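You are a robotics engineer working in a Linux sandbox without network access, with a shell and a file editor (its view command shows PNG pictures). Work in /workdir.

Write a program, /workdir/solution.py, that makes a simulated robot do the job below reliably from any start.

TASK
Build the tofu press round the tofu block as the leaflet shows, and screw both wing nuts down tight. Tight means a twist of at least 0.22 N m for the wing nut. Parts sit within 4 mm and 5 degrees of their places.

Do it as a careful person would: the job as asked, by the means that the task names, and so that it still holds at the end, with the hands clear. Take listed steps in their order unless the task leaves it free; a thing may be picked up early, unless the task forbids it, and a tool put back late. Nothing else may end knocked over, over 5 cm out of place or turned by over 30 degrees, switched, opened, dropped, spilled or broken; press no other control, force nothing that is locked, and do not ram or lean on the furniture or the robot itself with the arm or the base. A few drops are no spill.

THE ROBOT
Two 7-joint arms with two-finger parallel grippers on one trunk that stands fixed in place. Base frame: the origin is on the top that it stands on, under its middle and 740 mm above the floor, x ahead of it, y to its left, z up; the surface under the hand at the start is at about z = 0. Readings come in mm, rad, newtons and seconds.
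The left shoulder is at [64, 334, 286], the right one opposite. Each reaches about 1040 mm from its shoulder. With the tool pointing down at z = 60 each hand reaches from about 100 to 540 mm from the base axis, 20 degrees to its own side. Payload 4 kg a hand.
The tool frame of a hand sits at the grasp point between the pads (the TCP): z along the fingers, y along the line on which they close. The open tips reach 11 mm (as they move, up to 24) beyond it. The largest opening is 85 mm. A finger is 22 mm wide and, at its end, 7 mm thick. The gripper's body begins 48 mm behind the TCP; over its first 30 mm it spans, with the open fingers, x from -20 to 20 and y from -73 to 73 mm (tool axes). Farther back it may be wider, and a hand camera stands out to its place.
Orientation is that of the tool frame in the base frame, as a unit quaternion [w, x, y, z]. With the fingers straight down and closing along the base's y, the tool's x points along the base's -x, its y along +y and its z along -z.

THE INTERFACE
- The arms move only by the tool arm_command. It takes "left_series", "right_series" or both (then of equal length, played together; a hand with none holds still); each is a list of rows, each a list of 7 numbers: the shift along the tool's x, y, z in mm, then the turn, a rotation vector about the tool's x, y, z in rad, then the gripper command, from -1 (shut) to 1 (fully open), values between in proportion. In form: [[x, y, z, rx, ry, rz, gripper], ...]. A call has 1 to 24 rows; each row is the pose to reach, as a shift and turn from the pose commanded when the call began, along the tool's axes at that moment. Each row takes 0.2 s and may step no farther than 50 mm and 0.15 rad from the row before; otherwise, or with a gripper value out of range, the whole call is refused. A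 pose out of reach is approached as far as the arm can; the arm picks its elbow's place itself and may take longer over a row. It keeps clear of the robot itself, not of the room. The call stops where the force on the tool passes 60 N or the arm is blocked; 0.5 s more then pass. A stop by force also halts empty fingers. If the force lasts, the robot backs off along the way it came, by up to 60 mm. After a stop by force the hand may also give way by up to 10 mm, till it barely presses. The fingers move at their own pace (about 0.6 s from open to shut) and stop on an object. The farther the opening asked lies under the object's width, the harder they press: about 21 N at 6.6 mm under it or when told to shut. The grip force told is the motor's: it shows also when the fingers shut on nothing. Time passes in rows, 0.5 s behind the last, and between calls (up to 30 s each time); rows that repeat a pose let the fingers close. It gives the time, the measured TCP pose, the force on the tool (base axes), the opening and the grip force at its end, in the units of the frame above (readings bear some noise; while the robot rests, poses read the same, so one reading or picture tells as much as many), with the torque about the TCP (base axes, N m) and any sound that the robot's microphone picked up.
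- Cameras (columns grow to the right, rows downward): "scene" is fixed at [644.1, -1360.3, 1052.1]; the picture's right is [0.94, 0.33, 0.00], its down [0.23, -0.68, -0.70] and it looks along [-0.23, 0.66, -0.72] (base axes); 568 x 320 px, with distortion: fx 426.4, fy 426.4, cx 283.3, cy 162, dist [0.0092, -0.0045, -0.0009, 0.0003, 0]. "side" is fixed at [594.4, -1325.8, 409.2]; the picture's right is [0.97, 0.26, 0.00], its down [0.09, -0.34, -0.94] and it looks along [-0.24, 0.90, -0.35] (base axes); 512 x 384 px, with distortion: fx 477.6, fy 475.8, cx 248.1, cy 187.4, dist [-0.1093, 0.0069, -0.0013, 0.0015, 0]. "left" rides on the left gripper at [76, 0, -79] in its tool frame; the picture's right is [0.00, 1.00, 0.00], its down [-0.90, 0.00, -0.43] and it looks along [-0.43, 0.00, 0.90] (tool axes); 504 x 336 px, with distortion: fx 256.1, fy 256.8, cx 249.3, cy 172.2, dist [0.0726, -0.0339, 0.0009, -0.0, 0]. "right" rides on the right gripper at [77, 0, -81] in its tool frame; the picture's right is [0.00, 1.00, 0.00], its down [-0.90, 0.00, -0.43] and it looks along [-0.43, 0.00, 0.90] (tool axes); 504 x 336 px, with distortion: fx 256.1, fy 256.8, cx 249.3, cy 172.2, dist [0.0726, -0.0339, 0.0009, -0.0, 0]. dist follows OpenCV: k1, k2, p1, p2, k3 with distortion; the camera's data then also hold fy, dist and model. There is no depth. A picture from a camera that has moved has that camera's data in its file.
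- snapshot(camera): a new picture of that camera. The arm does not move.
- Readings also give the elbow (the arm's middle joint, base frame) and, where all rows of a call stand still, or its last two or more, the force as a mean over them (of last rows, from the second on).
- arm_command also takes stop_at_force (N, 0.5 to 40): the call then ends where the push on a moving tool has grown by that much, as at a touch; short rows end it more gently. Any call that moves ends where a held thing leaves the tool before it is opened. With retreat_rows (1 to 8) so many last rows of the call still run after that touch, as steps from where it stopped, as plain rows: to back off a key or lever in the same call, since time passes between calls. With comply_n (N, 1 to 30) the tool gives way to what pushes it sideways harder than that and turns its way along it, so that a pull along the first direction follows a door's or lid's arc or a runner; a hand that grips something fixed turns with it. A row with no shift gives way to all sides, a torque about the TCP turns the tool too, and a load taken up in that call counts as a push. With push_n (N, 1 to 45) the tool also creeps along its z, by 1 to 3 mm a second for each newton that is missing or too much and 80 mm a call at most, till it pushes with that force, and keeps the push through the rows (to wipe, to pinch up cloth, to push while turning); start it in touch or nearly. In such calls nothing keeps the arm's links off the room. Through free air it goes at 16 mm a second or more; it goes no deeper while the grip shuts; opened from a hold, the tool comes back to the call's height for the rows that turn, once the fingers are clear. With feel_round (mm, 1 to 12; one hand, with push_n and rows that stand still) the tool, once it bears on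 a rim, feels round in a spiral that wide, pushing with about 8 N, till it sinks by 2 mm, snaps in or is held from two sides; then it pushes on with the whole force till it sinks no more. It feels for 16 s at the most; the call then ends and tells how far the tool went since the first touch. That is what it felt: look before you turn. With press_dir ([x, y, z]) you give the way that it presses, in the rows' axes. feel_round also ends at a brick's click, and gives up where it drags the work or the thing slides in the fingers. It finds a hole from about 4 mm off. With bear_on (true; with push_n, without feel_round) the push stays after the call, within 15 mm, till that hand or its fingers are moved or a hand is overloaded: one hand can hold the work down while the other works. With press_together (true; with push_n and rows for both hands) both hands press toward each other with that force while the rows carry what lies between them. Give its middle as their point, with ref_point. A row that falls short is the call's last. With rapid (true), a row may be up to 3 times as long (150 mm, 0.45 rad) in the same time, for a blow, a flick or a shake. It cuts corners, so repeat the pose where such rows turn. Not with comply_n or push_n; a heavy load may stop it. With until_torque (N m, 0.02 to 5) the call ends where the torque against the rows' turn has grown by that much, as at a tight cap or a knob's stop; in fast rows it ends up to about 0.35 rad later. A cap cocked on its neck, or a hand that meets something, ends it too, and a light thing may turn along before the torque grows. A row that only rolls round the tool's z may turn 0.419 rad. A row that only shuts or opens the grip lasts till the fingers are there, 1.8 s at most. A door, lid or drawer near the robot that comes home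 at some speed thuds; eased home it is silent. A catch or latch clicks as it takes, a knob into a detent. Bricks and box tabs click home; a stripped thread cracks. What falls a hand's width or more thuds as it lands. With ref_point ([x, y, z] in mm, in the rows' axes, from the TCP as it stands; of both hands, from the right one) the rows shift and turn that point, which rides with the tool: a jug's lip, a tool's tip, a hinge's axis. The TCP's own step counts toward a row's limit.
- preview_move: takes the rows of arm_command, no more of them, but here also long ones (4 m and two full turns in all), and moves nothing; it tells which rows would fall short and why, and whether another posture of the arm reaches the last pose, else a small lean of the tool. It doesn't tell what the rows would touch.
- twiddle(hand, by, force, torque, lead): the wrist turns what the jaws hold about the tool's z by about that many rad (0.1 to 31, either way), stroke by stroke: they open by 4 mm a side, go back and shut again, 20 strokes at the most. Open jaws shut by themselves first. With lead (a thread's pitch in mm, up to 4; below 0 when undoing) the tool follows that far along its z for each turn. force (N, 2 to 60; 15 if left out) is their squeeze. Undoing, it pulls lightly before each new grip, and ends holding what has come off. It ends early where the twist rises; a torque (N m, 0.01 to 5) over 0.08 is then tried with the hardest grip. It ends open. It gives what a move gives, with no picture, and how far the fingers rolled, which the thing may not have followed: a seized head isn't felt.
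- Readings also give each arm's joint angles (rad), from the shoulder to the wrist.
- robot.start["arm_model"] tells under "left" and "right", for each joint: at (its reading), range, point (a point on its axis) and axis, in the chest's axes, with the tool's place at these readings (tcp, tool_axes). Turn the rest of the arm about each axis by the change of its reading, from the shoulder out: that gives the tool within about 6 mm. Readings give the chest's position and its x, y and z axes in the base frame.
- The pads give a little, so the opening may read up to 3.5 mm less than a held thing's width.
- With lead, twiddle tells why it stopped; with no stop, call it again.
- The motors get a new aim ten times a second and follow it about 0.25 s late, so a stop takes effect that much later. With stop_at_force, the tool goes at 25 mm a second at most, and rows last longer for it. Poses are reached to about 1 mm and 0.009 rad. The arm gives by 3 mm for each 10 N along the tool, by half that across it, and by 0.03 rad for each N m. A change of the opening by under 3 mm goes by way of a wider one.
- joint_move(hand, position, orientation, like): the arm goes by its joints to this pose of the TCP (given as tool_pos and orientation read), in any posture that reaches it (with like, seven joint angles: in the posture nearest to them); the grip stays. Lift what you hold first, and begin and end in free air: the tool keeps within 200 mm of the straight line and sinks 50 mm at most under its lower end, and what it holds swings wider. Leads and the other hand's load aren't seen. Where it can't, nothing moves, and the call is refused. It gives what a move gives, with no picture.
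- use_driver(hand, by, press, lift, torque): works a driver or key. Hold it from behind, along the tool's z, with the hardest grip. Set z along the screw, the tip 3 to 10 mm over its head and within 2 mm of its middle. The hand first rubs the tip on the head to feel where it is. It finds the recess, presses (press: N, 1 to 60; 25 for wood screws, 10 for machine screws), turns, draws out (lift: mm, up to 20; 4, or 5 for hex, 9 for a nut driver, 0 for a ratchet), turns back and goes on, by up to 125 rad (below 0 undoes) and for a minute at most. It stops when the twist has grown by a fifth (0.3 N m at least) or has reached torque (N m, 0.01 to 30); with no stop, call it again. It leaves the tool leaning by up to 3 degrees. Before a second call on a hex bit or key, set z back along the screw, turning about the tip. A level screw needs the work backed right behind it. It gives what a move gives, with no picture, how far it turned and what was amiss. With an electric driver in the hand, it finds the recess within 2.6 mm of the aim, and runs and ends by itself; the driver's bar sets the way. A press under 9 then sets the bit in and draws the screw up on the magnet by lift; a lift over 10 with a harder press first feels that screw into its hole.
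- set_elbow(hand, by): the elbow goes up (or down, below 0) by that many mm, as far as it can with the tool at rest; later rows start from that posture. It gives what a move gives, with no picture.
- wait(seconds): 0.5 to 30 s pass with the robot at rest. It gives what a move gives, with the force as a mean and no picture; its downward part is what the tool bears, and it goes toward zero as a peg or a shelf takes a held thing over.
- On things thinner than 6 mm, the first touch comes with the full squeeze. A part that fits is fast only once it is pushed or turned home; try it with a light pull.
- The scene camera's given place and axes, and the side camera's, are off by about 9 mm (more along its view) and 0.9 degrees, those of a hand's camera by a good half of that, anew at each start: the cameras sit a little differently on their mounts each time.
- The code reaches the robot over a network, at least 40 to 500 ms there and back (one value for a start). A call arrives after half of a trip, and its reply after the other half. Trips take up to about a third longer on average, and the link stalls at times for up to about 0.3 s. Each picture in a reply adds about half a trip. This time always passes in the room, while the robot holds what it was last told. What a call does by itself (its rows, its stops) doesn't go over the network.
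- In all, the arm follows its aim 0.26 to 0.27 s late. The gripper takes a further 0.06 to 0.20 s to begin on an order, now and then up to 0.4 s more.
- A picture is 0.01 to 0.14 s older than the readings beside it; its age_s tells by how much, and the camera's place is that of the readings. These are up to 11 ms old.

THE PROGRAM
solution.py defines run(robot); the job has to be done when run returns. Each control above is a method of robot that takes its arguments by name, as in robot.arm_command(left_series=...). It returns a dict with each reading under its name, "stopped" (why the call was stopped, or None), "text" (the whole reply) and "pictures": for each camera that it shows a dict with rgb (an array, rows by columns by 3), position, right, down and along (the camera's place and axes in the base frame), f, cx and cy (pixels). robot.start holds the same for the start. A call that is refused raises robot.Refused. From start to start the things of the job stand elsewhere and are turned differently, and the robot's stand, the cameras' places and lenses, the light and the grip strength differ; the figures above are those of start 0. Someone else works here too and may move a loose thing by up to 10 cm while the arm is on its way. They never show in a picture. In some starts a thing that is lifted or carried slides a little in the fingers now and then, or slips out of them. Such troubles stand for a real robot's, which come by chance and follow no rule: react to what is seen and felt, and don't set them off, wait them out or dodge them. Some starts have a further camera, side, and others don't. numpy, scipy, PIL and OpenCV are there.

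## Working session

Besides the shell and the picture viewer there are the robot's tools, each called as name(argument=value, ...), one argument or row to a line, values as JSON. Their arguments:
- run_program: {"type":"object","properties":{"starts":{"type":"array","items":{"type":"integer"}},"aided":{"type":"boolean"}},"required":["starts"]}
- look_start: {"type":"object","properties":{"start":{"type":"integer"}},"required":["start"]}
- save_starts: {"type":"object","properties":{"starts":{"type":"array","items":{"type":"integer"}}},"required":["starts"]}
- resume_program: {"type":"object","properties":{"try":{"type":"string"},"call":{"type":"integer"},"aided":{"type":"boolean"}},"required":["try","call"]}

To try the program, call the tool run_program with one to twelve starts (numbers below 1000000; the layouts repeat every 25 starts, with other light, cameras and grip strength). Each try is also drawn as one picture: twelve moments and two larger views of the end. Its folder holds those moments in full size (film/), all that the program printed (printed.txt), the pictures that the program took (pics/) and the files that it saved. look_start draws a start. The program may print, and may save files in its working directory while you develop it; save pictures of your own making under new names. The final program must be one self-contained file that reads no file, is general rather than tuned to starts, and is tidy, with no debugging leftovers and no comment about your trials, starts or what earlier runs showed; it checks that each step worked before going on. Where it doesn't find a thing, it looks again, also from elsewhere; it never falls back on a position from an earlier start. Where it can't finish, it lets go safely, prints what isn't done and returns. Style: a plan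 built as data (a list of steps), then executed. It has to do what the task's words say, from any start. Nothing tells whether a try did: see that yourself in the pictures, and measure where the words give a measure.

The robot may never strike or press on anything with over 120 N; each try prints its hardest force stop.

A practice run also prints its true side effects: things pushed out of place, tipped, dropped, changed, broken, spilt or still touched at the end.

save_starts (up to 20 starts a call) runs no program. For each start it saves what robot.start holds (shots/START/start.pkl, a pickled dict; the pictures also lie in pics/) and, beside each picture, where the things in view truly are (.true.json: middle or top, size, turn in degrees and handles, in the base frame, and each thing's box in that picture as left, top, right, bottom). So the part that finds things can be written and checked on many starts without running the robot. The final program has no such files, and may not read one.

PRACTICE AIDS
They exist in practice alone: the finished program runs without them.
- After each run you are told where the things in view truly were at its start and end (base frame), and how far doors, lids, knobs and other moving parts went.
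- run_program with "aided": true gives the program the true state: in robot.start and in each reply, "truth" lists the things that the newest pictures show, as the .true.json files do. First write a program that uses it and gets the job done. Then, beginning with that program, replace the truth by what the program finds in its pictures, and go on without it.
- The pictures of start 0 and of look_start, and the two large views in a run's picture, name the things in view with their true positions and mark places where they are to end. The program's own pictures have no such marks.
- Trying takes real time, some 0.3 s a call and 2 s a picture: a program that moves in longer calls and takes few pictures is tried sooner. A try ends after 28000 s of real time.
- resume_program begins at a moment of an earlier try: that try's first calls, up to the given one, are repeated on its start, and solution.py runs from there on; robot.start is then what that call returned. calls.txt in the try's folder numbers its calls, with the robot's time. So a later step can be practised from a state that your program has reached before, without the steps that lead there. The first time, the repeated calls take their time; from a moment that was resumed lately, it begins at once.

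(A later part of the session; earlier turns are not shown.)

run_program(
  starts=[13,119,100,103,105,122],
  aided=true,
)

```text
start 13: the program ran to its end; ended at 634 s after 245 calls; force stops 0; side effects: tp nut0 is still touched; picture: runs/015_start13/film.png
truly, at the start (base frame, mm): drain board middle [390.0, 306.0, 8.0], turned -19.0 degrees; tofu block middle [394.0, -435.0, 22.0], turned -9.0 degrees; long side board middle [302.0, -254.0, 43.0], turned 0.0 degrees; long side board middle [350.0, -254.0, 43.0], turned 0.0 degrees; short end board middle [206.0, -254.0, 40.0], turned 0.0 degrees; short end board middle [254.0, -254.0, 40.0], turned 0.0 degrees; pressing lid middle [141.0, 50.0, 20.0], turned 159.0 degrees; cross bar middle [340.0, 180.0, 8.0], turned 2.0 degrees; wing nut middle [281.0, 280.0, 11.0], turned 129.0 degrees; wing nut middle [240.0, 83.0, 11.0], turned 113.0 degrees; tofu press leaflet middle [586.0, -67.0, 133.0], turned -94.0 degrees; press base middle [370.0, 0.0, 71.0], turned -90.0 degrees; board stand middle [278.0, -254.0, 8.0], turned -90.0 degrees; oblong saucer middle [394.0, -435.0, 5.0], turned -6.0 degrees
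truly, at the end (base frame, mm): drain board middle [370.0, 0.0, 30.0], turned -90.0 degrees; tofu block middle [370.0, 0.0, 56.0], turned 90.0 degrees; long side board middle [406.0, -1.0, 53.0], turned 0.0 degrees; long side board middle [334.0, 0.0, 53.0], turned 0.0 degrees; short end board middle [370.0, -61.0, 56.0], turned 90.0 degrees; short end board middle [370.0, 61.0, 56.0], turned -90.0 degrees; pressing lid middle [369.0, 0.0, 94.0], turned 90.0 degrees; cross bar middle [370.0, -1.0, 122.0], turned -90.0 degrees; wing nut middle [370.0, -99.0, 177.0], turned 90.0 degrees; wing nut middle [240.0, 83.0, 11.0], turned 113.0 degrees; press base middle [370.0, 0.0, 71.0], turned -90.0 degrees; tofu press leaflet middle [586.0, -67.0, 133.0], turned -94.0 degrees; board stand middle [278.0, -254.0, 8.0], turned -90.0 degrees; oblong saucer middle [394.0, -435.0, 5.0], turned -6.0 degrees

start 119: the program ran to its end; ended at 495 s after 216 calls; force stops 0; side effects: none; picture: runs/015_start119/film.png
truly, at the start (base frame, mm): drain board middle [339.0, 214.0, 8.0], turned 160.0 degrees; tofu block middle [339.0, -512.0, 18.0], turned 160.0 degrees; long side board middle [385.0, -240.0, 43.0], turned -1.0 degrees; long side board middle [433.0, -242.0, 43.0], turned -1.0 degrees; short end board middle [289.0, -238.0, 40.0], turned -1.0 degrees; short end board middle [337.0, -239.0, 40.0], turned -1.0 degrees; pressing lid middle [179.0, -137.0, 20.0], turned 34.0 degrees; cross bar middle [137.0, 141.0, 8.0], turned -167.0 degrees; wing nut middle [200.0, 250.0, 11.0], turned -114.0 degrees; wing nut middle [265.0, 11.0, 11.0], turned 36.0 degrees; tofu press leaflet middle [589.0, 38.0, 133.0], turned -91.0 degrees;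 press base middle [370.0, 0.0, 71.0], turned -90.0 degrees; board stand middle [361.0, -240.0, 8.0], turned -91.0 degrees; oblong saucer middle [310.0, -415.0, 5.0], turned 0.0 degrees
truly, at the end (base frame, mm): drain board middle [370.0, -1.0, 30.0], turned 90.0 degrees; tofu block middle [370.0, 0.0, 56.0], turned -91.0 degrees; long side board middle [406.0, 0.0, 53.0], turned 0.0 degrees; long side board middle [334.0, 0.0, 53.0], turned 0.0 degrees; short end board middle [370.0, -61.0, 56.0], turned -90.0 degrees; short end board middle [370.0, 61.0, 56.0], turned 90.0 degrees; pressing lid middle [370.0, 1.0, 94.0], turned 90.0 degrees; cross bar middle [58.0, 155.0, 8.0], turned -161.0 degrees; wing nut middle [200.0, 250.0, 11.0], turned -114.0 degrees; wing nut middle [265.0, 11.0, 11.0], turned 36.0 degrees; press base middle [370.0, 0.0, 71.0], turned -90.0 degrees; board stand middle [361.0, -240.0, 8.0], turned -91.0 degrees

start 100: the program ran to its end; ended at 771 s after 379 calls; force stops 0; side effects: tp bar is still touched; picture: runs/015_start100/film.png
truly, at the start (base frame, mm): drain board middle [204.0, -39.0, 8.0], turned 50.0 degrees; tofu block middle [688.0, -701.0, 18.0], turned -149.0 degrees; long side board middle [517.0, -470.0, 43.0], turned 34.0 degrees; long side board middle [557.0, -443.0, 43.0], turned 34.0 degrees; short end board middle [438.0, -524.0, 40.0], turned 34.0 degrees; short end board middle [478.0, -497.0, 40.0], turned 34.0 degrees; pressing lid middle [234.0, -399.0, 20.0], turned -134.0 degrees; cross bar middle [239.0, -148.0, 8.0], turned 49.0 degrees; wing nut middle [247.0, -495.0, 11.0], turned -133.0 degrees; wing nut middle [131.0, -150.0, 11.0], turned -13.0 degrees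; tofu press leaflet middle [465.0, 0.0, 133.0], turned -45.0 degrees; board stand middle [497.0, -483.0, 8.0], turned -56.0 degrees; press base middle [368.0, -269.0, 71.0], turned -45.0 degrees; oblong saucer middle [619.0, -605.0, 5.0], turned 45.0 degrees
truly, at the end (base frame, mm): drain board middle [368.0, -269.0, 30.0], turned -45.0 degrees; tofu block middle [368.0, -268.0, 56.0], turned -45.0 degrees; long side board middle [393.0, -243.0, 53.0], turned 45.0 degrees; long side board middle [342.0, -294.0, 53.0], turned 45.0 degrees; short end board middle [410.0, -313.0, 56.0], turned 135.0 degrees; short end board middle [324.0, -226.0, 56.0], turned 135.0 degrees; pressing lid middle [367.0, -269.0, 94.0], turned -45.0 degrees; cross bar middle [365.0, -268.0, 174.0], turned -45.0 degrees; wing nut middle [247.0, -495.0, 11.0], turned -133.0 degrees; wing nut middle [131.0, -150.0, 11.0], turned -13.0 degrees; press base middle [368.0, -269.0, 71.0], turned -45.0 degrees; tofu press leaflet middle [465.0, 0.0, 133.0], turned -45.0 degrees; board stand middle [497.0, -483.0, 8.0], turned -56.0 degrees

start 103: the program ran to its end; ended at 690 s after 263 calls; force stops 0; side effects: tp nut0 is still touched; picture: runs/015_start103/film.png
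truly, at the start (base frame, mm): drain board middle [180.0, 66.0, 8.0], turned -83.0 degrees; tofu block middle [549.0, -578.0, 22.0], turned 64.0 degrees; long side board middle [487.0, -340.0, 43.0], turned 48.0 degrees; long side board middle [519.0, -305.0, 43.0], turned 48.0 degrees; short end board middle [422.0, -411.0, 40.0], turned 48.0 degrees; short end board middle [455.0, -376.0, 40.0], turned 48.0 degrees; pressing lid middle [225.0, -473.0, 20.0], turned 113.0 degrees; cross bar middle [31.0, -179.0, 8.0], turned -162.0 degrees; wing nut middle [153.0, -300.0, 11.0], turned -137.0 degrees; wing nut middle [528.0, -194.0, 11.0], turned 18.0 degrees; tofu press leaflet middle [579.0, 2.0, 133.0], turned -47.0 degrees; oblong saucer middle [549.0, -578.0, 5.0], turned 67.0 degrees; board stand middle [471.0, -358.0, 8.0], turned -42.0 degrees; press base middle [332.0, -163.0, 71.0], turned -45.0 degrees
truly, at the end (base frame, mm): drain board middle [333.0, -163.0, 30.0], turned -45.0 degrees; tofu block middle [332.0, -163.0, 56.0], turned 135.0 degrees; long side board middle [358.0, -137.0, 53.0], turned 45.0 degrees; long side board middle [307.0, -188.0, 53.0], turned 45.0 degrees; short end board middle [376.0, -206.0, 56.0], turned 135.0 degrees; short end board middle [289.0, -119.0, 56.0], turned 135.0 degrees; pressing lid middle [332.0, -162.0, 94.0], turned 135.0 degrees; cross bar middle [333.0, -162.0, 122.0], turned 135.0 degrees; wing nut middle [402.0, -232.0, 177.0], turned -135.0 degrees; wing nut middle [528.0, -194.0, 11.0], turned 18.0 degrees; press base middle [332.0, -163.0, 71.0], turned -45.0 degrees; board stand middle [471.0, -358.0, 8.0], turned -42.0 degrees; tofu press leaflet middle [579.0, 2.0, 133.0], turned -47.0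 degrees; oblong saucer middle [549.0, -578.0, 5.0], turned 67.0 degrees

start 105: the program ran to its end; ended at 651 s after 267 calls; force stops 0; side effects: tp nut0 is still touched; picture: runs/015_start105/film.png
truly, at the start (base frame, mm): drain board middle [349.0, 323.0, 8.0], turned 21.0 degrees; tofu block middle [280.0, -441.0, 22.0], turned -7.0 degrees; long side board middle [337.0, -242.0, 43.0], turned -4.0 degrees; long side board middle [385.0, -245.0, 43.0], turned -4.0 degrees; short end board middle [241.0, -236.0, 40.0], turned -4.0 degrees; short end board middle [289.0, -239.0, 40.0], turned -4.0 degrees; pressing lid middle [246.0, -17.0, 20.0], turned -93.0 degrees; cross bar middle [117.0, 85.0, 8.0], turned 179.0 degrees; wing nut middle [128.0, -78.0, 11.0], turned 153.0 degrees; wing nut middle [489.0, -28.0, 11.0], turned 112.0 degrees; tofu press leaflet middle [632.0, -27.0, 133.0], turned -86.0 degrees; board stand middle [313.0, -240.0, 8.0], turned -94.0 degrees; press base middle [370.0, 0.0, 71.0], turned -90.0 degrees; oblong saucer middle [280.0, -441.0, 5.0], turned -4.0 degrees
truly, at the end (base frame, mm): drain board middle [370.0, 1.0, 30.0], turned -90.0 degrees; tofu block middle [370.0, 0.0, 56.0], turned 90.0 degrees; long side board middle [406.0, 0.0, 53.0], turned 0.0 degrees; long side board middle [334.0, 1.0, 53.0], turned 0.0 degrees; short end board middle [371.0, -61.0, 56.0], turned -90.0 degrees; short end board middle [370.0, 61.0, 56.0], turned -90.0 degrees; pressing lid middle [370.0, 1.0, 94.0], turned -90.0 degrees; cross bar middle [370.0, 1.0, 122.0], turned 90.0 degrees; wing nut middle [371.0, -99.0, 178.0], turned 180.0 degrees; wing nut middle [489.0, -28.0, 11.0], turned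 112.0 degrees; press base middle [370.0, 0.0, 71.0], turned -90.0 degrees; board stand middle [313.0, -240.0, 8.0], turned -94.0 degrees; tofu press leaflet middle [632.0, -27.0, 133.0], turned -86.0 degrees; oblong saucer middle [280.0, -441.0, 5.0], turned -4.0 degrees

start 122: the program ran to its end; ended at 589 s after 265 calls; force stops 0; side effects: tp nut0 is still touched; picture: runs/015_start122/film.png
truly, at the start (base frame, mm): drain board middle [248.0, 68.0, 8.0], turned 31.0 degrees; tofu block middle [709.0, -486.0, 22.0], turned 70.0 degrees; long side board middle [545.0, -359.0, 43.0], turned 42.0 degrees; long side board middle [581.0, -327.0, 43.0], turned 42.0 degrees; short end board middle [474.0, -424.0, 40.0], turned 42.0 degrees; short end board middle [510.0, -391.0, 40.0], turned 42.0 degrees; pressing lid middle [168.0, -194.0, 20.0], turned 154.0 degrees; cross bar middle [210.0, -116.0, 8.0], turned -47.0 degrees; wing nut middle [377.0, -301.0, 11.0], turned 92.0 degrees; wing nut middle [346.0, -410.0, 11.0], turned -153.0 degrees; tofu press leaflet middle [621.0, 22.0, 133.0], turned -45.0 degrees; press base middle [403.0, -163.0, 71.0], turned -45.0 degrees; board stand middle [528.0, -375.0, 8.0], turned -48.0 degrees; oblong saucer middle [709.0, -486.0, 5.0], turned 73.0 degrees
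truly, at the end (base frame, mm): drain board middle [403.0, -163.0, 30.0], turned -45.0 degrees; tofu block middle [404.0, -163.0, 56.0], turned 135.0 degrees; long side board middle [429.0, -137.0, 53.0], turned 45.0 degrees; long side board middle [378.0, -188.0, 53.0], turned 45.0 degrees; short end board middle [447.0, -206.0, 56.0], turned 135.0 degrees; short end board middle [361.0, -119.0, 56.0], turned 135.0 degrees; pressing lid middle [403.0, -162.0, 94.0], turned 135.0 degrees; cross bar middle [404.0, -163.0, 122.0], turned -45.0 degrees; wing nut middle [472.0, -232.0, 178.0], turned 106.0 degrees; wing nut middle [346.0, -410.0, 11.0], turned -153.0 degrees; press base middle [403.0, -163.0, 71.0], turned -45.0 degrees; board stand middle [527.0, -375.0, 8.0], turned -48.0 degrees; tofu press leaflet middle [621.0, 22.0, 133.0], turned -45.0 degrees; oblong saucer middle [709.0, -486.0, 5.0], turned 73.0 degrees
```

```bash
cd /workdir; for d in runs/015*; do echo $d; grep -E "peck|pushed|early|MOVED|Error|Trouble:" $d/notes.txt | tr -s ' ' | cut -d']' -f1; tail -n 1 $d/notes.txt; done
```

```text
runs/015_start100
44 p11 peck [ 0.19 -0.52 0.69 -0.03 0.07 -0.02
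71 p15 peck [-0.16 0.05 -2.19 0.02 -0.03 0.04
96 p19 pushed [-0.23 -0.54 0.78 0.06 0.14 -0.01
121 p23 pushed [-1.29 -0.68 -0.4 0.06 0.5 0. 
148 p27 peck [ 0.27 -0.18 0.73 -0.02 0.04 -0.18
174 p31 peck [-0.69 -0.16 36.18 -0.09 0.15 -0.14
178 p31 peck [ 0.95 0.46 3.18 -0.01 -0.24 -0.13
181 p31 peck [-0.68 -0.61 35.58 -0.01 -0.24 -0.13
185 p31 peck [ 0.03 0.24 2.88 -0.01 -0.24 -0.13
189 p31 peck [-0.25 -0.75 2.78 -0.01 -0.24 -0.13
192 p31 peck [-1.03 -0.54 35.28 -0.01 -0.24 -0.13
196 p31 peck [ 0.6 -0.74 2.68 -0.01 -0.24 -0.13
204 p32 peck [-0.46 0.01 3.11 -0.13 -0.26 -0.13
208 p32 peck [-0.55 0.56 3.18 -0.11 -0.15 -0.02
212 p32 peck [-0.46 -0.13 3.11 -0.13 -0.26 -0.13
216 p32 peck [-0.21 0.44 2.99 0. -0.19 0. 
220 p32 peck [-0.26 -0.13 3.08 -0.09 -0.16 -0.13
223 p32 peck [-0.7 0.14 34.58 -0.11 -0.15 -0.02
226 p32 peck [ 0.45 -0.42 35.58 -0.09 -0.16 -0.13
234 p33 peck [ 0.41 -0.02 0.15 0.02 -0.05 0.13
261 p37 peck [ 0.07 -0.03 0.36 0.3 -0.15 0.18
284 p41 peck [ 0.19 0.39 28.16 0.05 0.09 -0.06
287 p41 peck [ 1.11 0.65 26.04 -0.01 -0.06 -0.04
290 p41 peck [-0.79 -0.61 28.16 0.05 0.09 -0.06
293 p41 peck [-0.24 0.67 28.36 0.05 0.09 -0.06
296 p41 peck [-0.29 -1.24 28.06 0.05 0.09 -0.06
299 p41 peck [-0.87 0.31 28.36 0.05 0.09 -0.06
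302 p41 peck [ 1.21 0.07 26.95 -0.03 0.04 0.11
309 p42 peck [-0.24 -0.18 28.24 0.04 0.25 -0.12
312 p42 peck [ 0.82 0.32 28.34 0.04 0.25 -0.12
315 p42 peck [-0.95 -0.04 28.34 0.04 0.25 -0.12
318 p42 peck [-0.1 0.39 28.04 0.04 0.25 -0.12
321 p42 peck [ 0.32 -1.06 28.54 0.11 0.13 0.02
324 p42 peck [-0.82 0.38 28.93 0.05 -0.02 0.03
327 p42 peck [ 1.11 -0.52 28.44 0.04 0.25 -0.12
334 p43 peck [ 0.14 -0.15 28.23 0.06 0.41 -0.09
337 p43 peck [ 0.89 0.12 28.92 0.15 0.18 -0.07
340 p43 peck [-0.74 0.04 28.62 0.17 0.19 0.04
343 p43 peck [ 0.03 0.92 28.53 0.23 0.34 0.03
346 p43 peck [-0.45 -0.7 28.43 0.23 0.34 0.03
349 p43 peck [-0.86 0.31 29.01 -0.01 -0.01 -0.03
352 p43 peck [ 0.85 -0.67 28.81 -0.01 -0.01 -0.03
359 p44 peck [-0.35 0.41 28.69 -0.01 0.3 0.07
362 p44 peck [ 0.64 0.84 28.49 -0.01 0.3 0.07
365 p44 peck [-1.41 0.05 28.49 -0.01 0.3 0.07
368 p44 peck [-0.37 1.07 28.69 0.03 0.19 0.06
371 p44 peck [-0.06 -0.58 28.59 -0.01 0.3 0.07
374 p44 peck [-0.58 0.42 28.39 0.01 0.18 -0.04
377 p44 peck [ 1.19 -0.2 28.49 0.03 0.19 0.06
<run_path>.Trouble: does not go in

runs/015_start103
45 p11 peck [ 0.51 -0.11 0.84 -0.03 -0.33 -0.02
72 p15 peck [ 0.42 0.8 0.35 -0.04 -0.03 0.22
97 p19 pushed [-0.94 -0.99 0.61 0.18 0.09 0. 
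122 p23 pushed [-0.2 -0.44 0.88 0.15 -0.14 0.08
149 p27 peck [ 0.46 0.9 0.5 0.17 0.19 -0.07
175 p31 peck [ 0.12 0.66 31.49 0.32 0.1 -0.1 
179 p31 peck [ 0.12 0.38 0.29 0.32 0.1 -0.1 
206 p35 peck [ 0.18 -0.01 0.05 0.05 0.14 0.2 
243 p43 peck [-1.03 -0.19 1.46 -0.05 0.03 0.04
263 p47  base [ 0.02  0.   -0.14] 0.84
runs/015_start105
43 p11 peck [-0.08 0.33 0.44 -0.01 0.24 0.03
70 p15 peck [ 0.37 0.32 -0.27 -0.17 -0.07 0.02
95 p19 pushed [-1.03 -0.58 1.64 -0.05 0.23 -0.04
120 p23 pushed [-1.52 -0.44 0.77 0.22 0.34 0.1 
146 p27 peck [ 0.03 0.57 32.66 0.25 -0.06 0.1 
150 p27 peck [ 0.59 0.61 0.23 0.14 -0.17 0.12
177 p31 peck [ 0.28 -0.08 31.99 0.01 -0.19 -0.24
180 p31 peck [ 1.13 0.36 33.42 -0.1 -0.08 -0.22
184 p31 peck [-0.02 -0.14 0.79 -0.1 -0.19 -0.22
211 p35 peck [-0.48 0.34 0.41 -0.01 0.2 0.07
235 p39 peck [-0.24 0.92 0.52 0.17 0.28 -0.17
267 p47  base [-0.11 -0.41 -0.14] 0.85
runs/015_start119
43 p11 peck [-0.55 -0.2 0.49 0.01 0.04 -0.16
71 p15 peck [ 0.03 -0.21 0.21 0.23 -0.18 -0.03
96 p19 pushed [-0.6 -0.74 0.78 -0.04 0.42 -0.01
121 p23 pushed [-0.8 -0.04 0.99 0.39 0.3 -0.03
148 p27 peck [-0.61 -0.48 0.41 -0.02 -0.17 -0.09
176 p31 peck [ 0.62 -0.58 0.18 -0.23 0.1 -0.15
203 p35 peck [ 0.61 -0.09 0.62 0.05 -0.39 -0.1 
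<run_path>.Trouble: the cross bar is not where it was

runs/015_start122
44 p11 peck [-0.2 -0.12 0.67 0.11 -0.08 0.09
70 p15 peck [ 0.46 -0.39 -0.22 0.03 -0.23 -0.2 
95 p19 pushed [-0.23 -0.83 0.41 -0.16 -0.22 -0.11
120 p23 pushed [-0.33 -0.23 0.65 0.21 0.07 -0.14
146 p27 peck [ 0.2 0.28 32.89 -0.05 0.01 -0.18
150 p27 peck [ 0.13 0.63 0.89 -0.05 0.01 -0.18
177 p31 peck [ 0.08 0.67 0.2 -0.01 0.05 -0.19
218 p39 peck [ 0.35 0.19 0.66 0.11 -0.32 0. 
242 p43 peck [ 0.67 0.04 2.07 0.01 -0.65 0.2 
265 p47  base [ 0.12  0.94 -0.1 ] 0.82
runs/015_start13
44 p11 peck [ 0.3 -0.36 1.32 -0.1 -0.12 0.17
70 p15 peck [ 0.01 0.88 0.4 0. -0.09 -0.13
95 p19 pushed [-0.87 -0.17 1.07 0.13 0.23 0.27
120 p23 pushed [-0.02 -0.23 0.65 0.09 0.29 -0.03
148 p27 peck [ 0.43 -0.24 0.39 0.1 0.01 0.23
175 p31 peck [-0.78 -0.08 0.97 -0.14 0.01 -0.08
202 p35 peck [ 0.63 0.47 0.85 0.1 -0.2 0.29
226 p39 peck [ 0.65 0.15 1.11 -0.07 0.27 -0.23
245 p43  base [ 0.07 -0.4  -0.04] 0.86
```

```bash
cd /workdir && ls && wc -l src/*.py dev/*.py && cat build.sh
```

```text
__pycache__
build.sh
dev
pics
runs
shots
solution.py
src
start0
  285 src/a_geometry.py
  229 src/b_vision.py
  145 src/d_arm.py
  143 src/e_room.py
   66 src/f_grasps.py
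  178 src/g_builder.py
   40 dev/aided.py
   21 dev/col.py
   33 dev/collect.py
   14 dev/common.py
    8 dev/grip.py
    7 dev/inhand.py
   21 dev/kin.py
   26 dev/lay.py
    4 dev/leaf.py
    7 dev/m2.py
    7 dev/m3.py
   77 dev/meas.py
    9 dev/mont.py
   15 dev/orth.py
   17 dev/plan.py
   16 dev/pv.py
    8 dev/rel.py
   26 dev/resume.py
   20 dev/t1.py
   18 dev/t2.py
   23 dev/t3.py
   14 dev/vis.py
   15 dev/walls.py
   20 dev/x1.py
   22 dev/x2.py
   38 dev/xlib.py
    6 dev/zoom.py
 1578 total
#!/bin/bash
cd /workdir; cat src/*.py "$@" > solution.py; python3 -m py_compile solution.py
```

```bash
cd /workdir && cat src/a_geometry.py
```

```text
"""Build the tofu press round the tofu block and screw its wing nuts down.

Lengths are in mm and angles in rad; poses are 4 x 4 matrices in the robot's
base frame. A part's own frame sits in the middle of its underside, z up, with
y across the faces that the fingers hold.
"""
from collections import namedtuple
from functools import cached_property, lru_cache
from itertools import product

import cv2
import numpy as np
from scipy.optimize import least_squares
from scipy.spatial.distance import cdist
from scipy.spatial.transform import Rotation


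class Trouble(Exception):
    """Something did not go as planned."""


# ---------------------------------------------------------------- geometry

def turn(vector):
    return cv2.Rodrigues(np.asarray(vector, float))[0]


def turn_of(matrix):
    return Rotation.from_matrix(matrix[:3, :3]).as_rotvec()


def motion(shift=(0, 0, 0), rotation=(0, 0, 0)):
    pose = np.eye(4)
    pose[:3, :3], pose[:3, 3] = turn(rotation), shift
    return pose


def frame(x=0.0, y=0.0, z=0.0, yaw=0.0):
    return motion((x, y, z), (0, 0, yaw))


def inverse(pose):
    return np.linalg.inv(pose)


def apply(pose, points):
    return np.asarray(points, float) @ pose[:3, :3].T + pose[:3, 3]


def raised(pose, height):
    return frame(z=height) @ pose


def yaw_of(pose):
    return np.arctan2(pose[1, 0], pose[0, 0])


def wrap(angle, period=2 * np.pi):
    return (angle + period / 2) % period - period / 2


def norm(vectors):
    return np.linalg.norm(vectors, axis=-1)


def apart(pose, other):
    return norm(pose[:2, 3] - other[:2, 3])


def distance(pose, other):
    """How far two poses are apart, a turn counted as at the end of a 60 mm lever."""
    step = inverse(pose) @ other
    return np.hypot(norm(step[:3, 3]), 60 * norm(cv2.Rodrigues(step[:3, :3])[0].ravel()))


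def between(pose, other, share):
    step = inverse(pose) @ other
    return pose @ motion(share * step[:3, 3], share * cv2.Rodrigues(step[:3, :3])[0].ravel())


def block(length, width, bottom, top, x=0.0, y=0.0):
    return (x - length / 2, y - width / 2, bottom, x + length / 2, y + width / 2, top)


def corners_of(box, grow=0.0):
    return np.array(list(product(*zip(box[:3] - grow, box[3:] + grow))))


def skin(boxes, spacing):
    """Points on the faces of boxes, as spheres (x, y, z, radius) without size."""
    points = []
    for box in boxes:
        axes = [np.linspace(a, b, int(np.ceil((b - a) / spacing)) + 1) for a, b in zip(box[:3], box[3:])]
        grid = np.stack(np.meshgrid(*axes), -1).reshape(-1, 3)
        points.append(grid[(np.isclose(grid, box[:3]) | np.isclose(grid, box[3:])).any(1)])
    return np.pad(np.vstack(points), ((0, 0), (0, 1)))


def placed(pose, spheres):
    return np.column_stack([apply(pose, spheres[:, :3]), spheres[:, 3]])


def clearance(spheres, bodies, enough):
    """The smallest gap between spheres and bodies, counted up to `enough`."""
    gap, centres, radii = enough, spheres[:, :3].T.copy(), spheres[:, 3].copy()
    low, high = (centres - radii).min(1), (centres + radii).max(1)
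    for body in bodies:
        corners = apply(body.pose, body.model.corners)
        if max((corners.min(0) - high).max(), (low - corners.max(0)).max()) < gap:
            local = body.pose[:3, :3].T @ (centres - body.pose[:3, 3:])
            near = beyond(body.model.bounds, local).max(0) - radii < gap
            if near.any():
                outside = beyond(body.model.boxes, local[:, near])
                gaps = np.sqrt((np.maximum(outside, 0) ** 2).sum(1)) + np.minimum(outside.max(1), 0)
                gap = min(gap, (gaps - radii[near]).min())
    return gap


def beyond(boxes, columns):
    """How far points, given as columns, lie outside boxes along each axis."""
    return np.maximum(boxes[..., :3, None] - columns, columns - boxes[..., 3:, None])


def hidden(points, eye, pose, boxes, grow=0.0):
    """Which of the points the boxes hide from the eye."""
    start = (points - pose[:3, 3]) @ pose[:3, :3]
    ray = (eye - pose[:3, 3]) @ pose[:3, :3] - start + 1e-9
    near = (boxes[:, :3] - grow - start[:, None]) / ray[:, None]
    far = (boxes[:, 3:] + grow - start[:, None]) / ray[:, None]
    enter, leave = np.minimum(near, far).max(2), np.maximum(near, far).min(2)
    return (np.maximum(enter, 0) < np.minimum(leave, 1)).any(1)


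# ------------------------------------------------------------------- parts

BEVEL = 0.15            # rounded edges show this far inside a part's size
EDGE_SPACING = 3.0
ROD_X, ROD_TOP, BAR_TOP = 99.0, 142.0, 130.0
RING_Z, WING_TOP = 12.2, 21.0


def line(a, b, spacing=EDGE_SPACING):
    """Samples (point, direction) along an edge."""
    a, b = np.array(a, float), np.array(b, float)
    count = max(min(9, int(norm(b - a)) - 1), int(norm(b - a) / spacing) - 1)
    steps = np.arange(1, count + 1)[:, None] / (count + 1)
    return np.hstack([a + steps * (b - a), np.tile((b - a) / norm(b - a), (count, 1))])


def outline(corners, spacing=EDGE_SPACING):
    return [line(a, b, spacing) for a, b in zip(corners, np.roll(corners, -1, 0))]


def rectangle(length, width, z, x=0.0, y=0.0):
    signs = ((-1, -1), (1, -1), (1, 1), (-1, 1))
    return outline([(x + i * length / 2, y + j * width / 2, z) for i, j in signs])


def circle(radius, z, x=0.0, y=0.0, count=14):
    angle = np.arange(count) * 2 * np.pi / count
    cos, sin, zero = np.cos(angle), np.sin(angle), np.zeros(count)
    return [np.column_stack([x + radius * cos, y + radius * sin, z + zero, -sin, cos, zero])]


def prism(half_profile, width, bevel=BEVEL):
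    """Edges of a square-cornered plate; its (x, z) profile is mirrored about x = 0."""
    profile = np.array(half_profile + [(-x, z) for x, z in half_profile[::-1]], float)
    heading = np.sign(np.roll(profile, -1, 0) - np.roll(profile, 1, 0))
    profile += bevel * heading[:, ::-1] * (-1, 1)
    front, back = ([(x, side * (width / 2 - bevel), z) for x, z in profile] for side in (-1, 1))
    return outline(front) + outline(back) + [line(a, b) for a, b in zip(front, back)]


def slab(length, width, bottom, top, bevel=BEVEL):
    return prism([(length / 2, bottom), (length / 2, top)], width, bevel)


class Model:
    """The shape of a thing: boxes that fill it and the edges that a camera sees."""

    def __init__(self, name, boxes, edges=()):
        self.name = name
        self.boxes = np.array(boxes, float)
        self.edges = np.vstack([np.zeros((0, 6)), *edges])
        self.bounds = np.append(self.boxes[:, :3].min(0), self.boxes[:, 3:].max(0))
        self.corners = corners_of(self.bounds)
        self.height = self.bounds[5]

    @lru_cache(None)
    def spheres(self, spacing):
        return skin(self.boxes, spacing)


class Body:
    """A thing, where it is and what rides on it."""

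    def __init__(self, model, pose):
        self.model, self.pose, self.load = model, pose, []

    def move(self, pose):
        for part in self.load:
            part.pose = pose @ inverse(self.pose) @ part.pose
        self.pose = pose

    def middle(self):
        return apply(self.pose, (0, 0, min(self.model.height / 2, 40)))


BASE = Model(
    "press base",
    [block(240, 136, 0, 22)]
    + [box for x in (-ROD_X, ROD_X) for box in (block(8, 8, 0, ROD_TOP, x), block(17, 17, 0, 114, x))],
    slab(240, 136, 0, 22) + rectangle(165.8, 13.6, 21.85, y=36) + rectangle(165.8, 13.6, 21.85, y=-36))
DRAIN = Model(
    "drain board", [block(108, 57, 0, 16)],
    slab(108, 57, 0, 16, 0.1) + circle(4.5, 16, 35) + circle(4.5, 16, -35)
    + [circle(2, 16, x, y, 6)[0] for x, y in product((-20, 0, 20), (-16, 0, 16))])
TOFU = Model("tofu block", [block(102, 52, 0, 36)], slab(102, 52, 0, 36))
LONG = Model(
    "long side board",
    [block(164, 12, 0, 40), block(108.8, 12, 0, 74), block(14.4, 12, 0, 74, 74.8), block(14.4, 12, 0, 74, -74.8)],
    prism([(82, 0), (82, 74), (67.6, 74), (67.6, 40), (54.4, 40), (54.4, 74)], 12))
SHORT = Model(
    "short end board",
    [block(116, 12, 34, 68), block(58.8, 12, 0, 68), block(15.4, 12, 0, 68, 50.3), block(15.4, 12, 0, 68, -50.3)],
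    prism([(29.4, 0), (29.4, 34), (42.6, 34), (42.6, 0), (58, 0), (58, 68)], 12))
LID = Model(
    "pressing lid", [block(108, 58, 0, 12), block(72, 22, 0, 40)],
    slab(108, 58, 0, 12, 0.4) + slab(72, 22, 11.6, 40, 0.4))
BAR = Model(
    "cross bar", [block(234, 30, 0, 16)],
    slab(234, 30, 0, 16, 0.15) + circle(4.75, 16, ROD_X) + circle(4.75, 16, -ROD_X))
NUT = Model(
    "wing nut", [block(17, 17, 0, 12), block(3.2, 8, 0, WING_TOP, y=19), block(3.2, 8, 0, WING_TOP, y=-19)],
    circle(7.8, RING_Z, count=26) + circle(4.3, RING_Z, count=18)
    + rectangle(3.2, 7, WING_TOP, y=19) + rectangle(3.2, 7, WING_TOP, y=-19))
STAND = Model("board stand", [block(184, 184, 0, 16)], slab(184, 184, 0, 16))
STAND_SLOTS = ((SHORT, frame(y=-72, z=6)), (SHORT, frame(y=-24, z=6)),
               (LONG, frame(y=24, z=6)), (LONG, frame(y=72, z=6)))
LEAFLET_SHEET = np.array([(-210, -96.5, 0), (210, -96.5, 0), (210, 38, 265), (-210, 38, 265)], float)
LEAFLET = Model(
    "leaflet", [(-210, -96.5 + 134.5 * i / 18, 0, 210, 96.5, 265 * (i + 1) / 18) for i in range(18)],
    outline(LEAFLET_SHEET, 8.0))
SAUCER = Model("saucer", [block(150, 4, 0, 10, y=y) for y in (-46, 46)] + [block(4, 96, 0, 10, x) for x in (-73, 73)])
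WALL = Model("wall", [(-3000, 0, -100, 3000, 500, 3000)])
TABLE = Model("table", [block(6000, 6000, -100, 0)])
TRUNK = Model("trunk", [block(96, 96, 0, 110), (-110, -40, 60, 60, 40, 125), block(50, 50, 0, 1400)])
PEDESTAL = Model("arm's foot", [block(96, 60, 0, 290), block(60, 96, 0, 290), block(80, 80, 0, 290)])


# -------------------------------------------------------------------- hand

FULL_OPENING = 85.0
FINGERS_DOWN = motion(rotation=(np.pi, 0, 0))
HAND_BODY = [block(76, 56, -150, -100), block(56, 84, -150, -100), (-60, -20, -132, -30, 20, -86),
             (35, -12, -135, 70, 12, -100), (64, -24, -125, 104, 24, -78), (35, -48, -200, 88, 48, -140)]


def tip_reach(opening):
    """How far the finger tips stand beyond the TCP."""
    return np.sqrt(57.5 ** 2 - (opening / 2 - 5.7) ** 2) - 33.2


@lru_cache(None)
def finger_boxes(opening):
    pad, tip = opening / 2, tip_reach(opening)
    crank = 0.8 * (1 - opening / FULL_OPENING) - 0.12
    knuckle = np.array([pad + 25.5, tip - 51])
    elbow = np.array([30.6 + 31.7 * np.cos(crank), 31.7 * np.sin(crank) - 83.5])
    finger = [(-11, pad, tip - 38, 11, pad + 7.5, tip), (-10, pad, tip - 42, 10, pad + 13.5, tip - 6),
              (-19.5, pad + 1, tip - 58, 19.5, pad + 14, tip - 38), (-14, pad + 1, tip - 58, 14, pad + 32, tip - 44)]
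    for share in (0.25, 0.5, 0.75, 1.0):
        y, z = knuckle + share * (elbow - knuckle)
        finger.append(block(29, 17, z - 8, z + 8, y=y))
        y, z = (1 - share) * np.array([pad + 7.5, tip - 44.5]) + share * np.array([13.2, -77.5])
        finger.append(block(39, 14, z - 8, z + 8, y=y))
    mirrored = [(x0, -y1, z0, x1, -y0, z1) for x0, y0, z0, x1, y1, z1 in finger]
    return np.array(finger + mirrored + [block(40, 84, -100, -62), block(32, 50, -100, -48)])


@lru_cache(None)
def hand_spheres(opening, spacing):
    return np.vstack([skin(finger_boxes(opening), spacing), skin(HAND_BODY, spacing + 2)])
```

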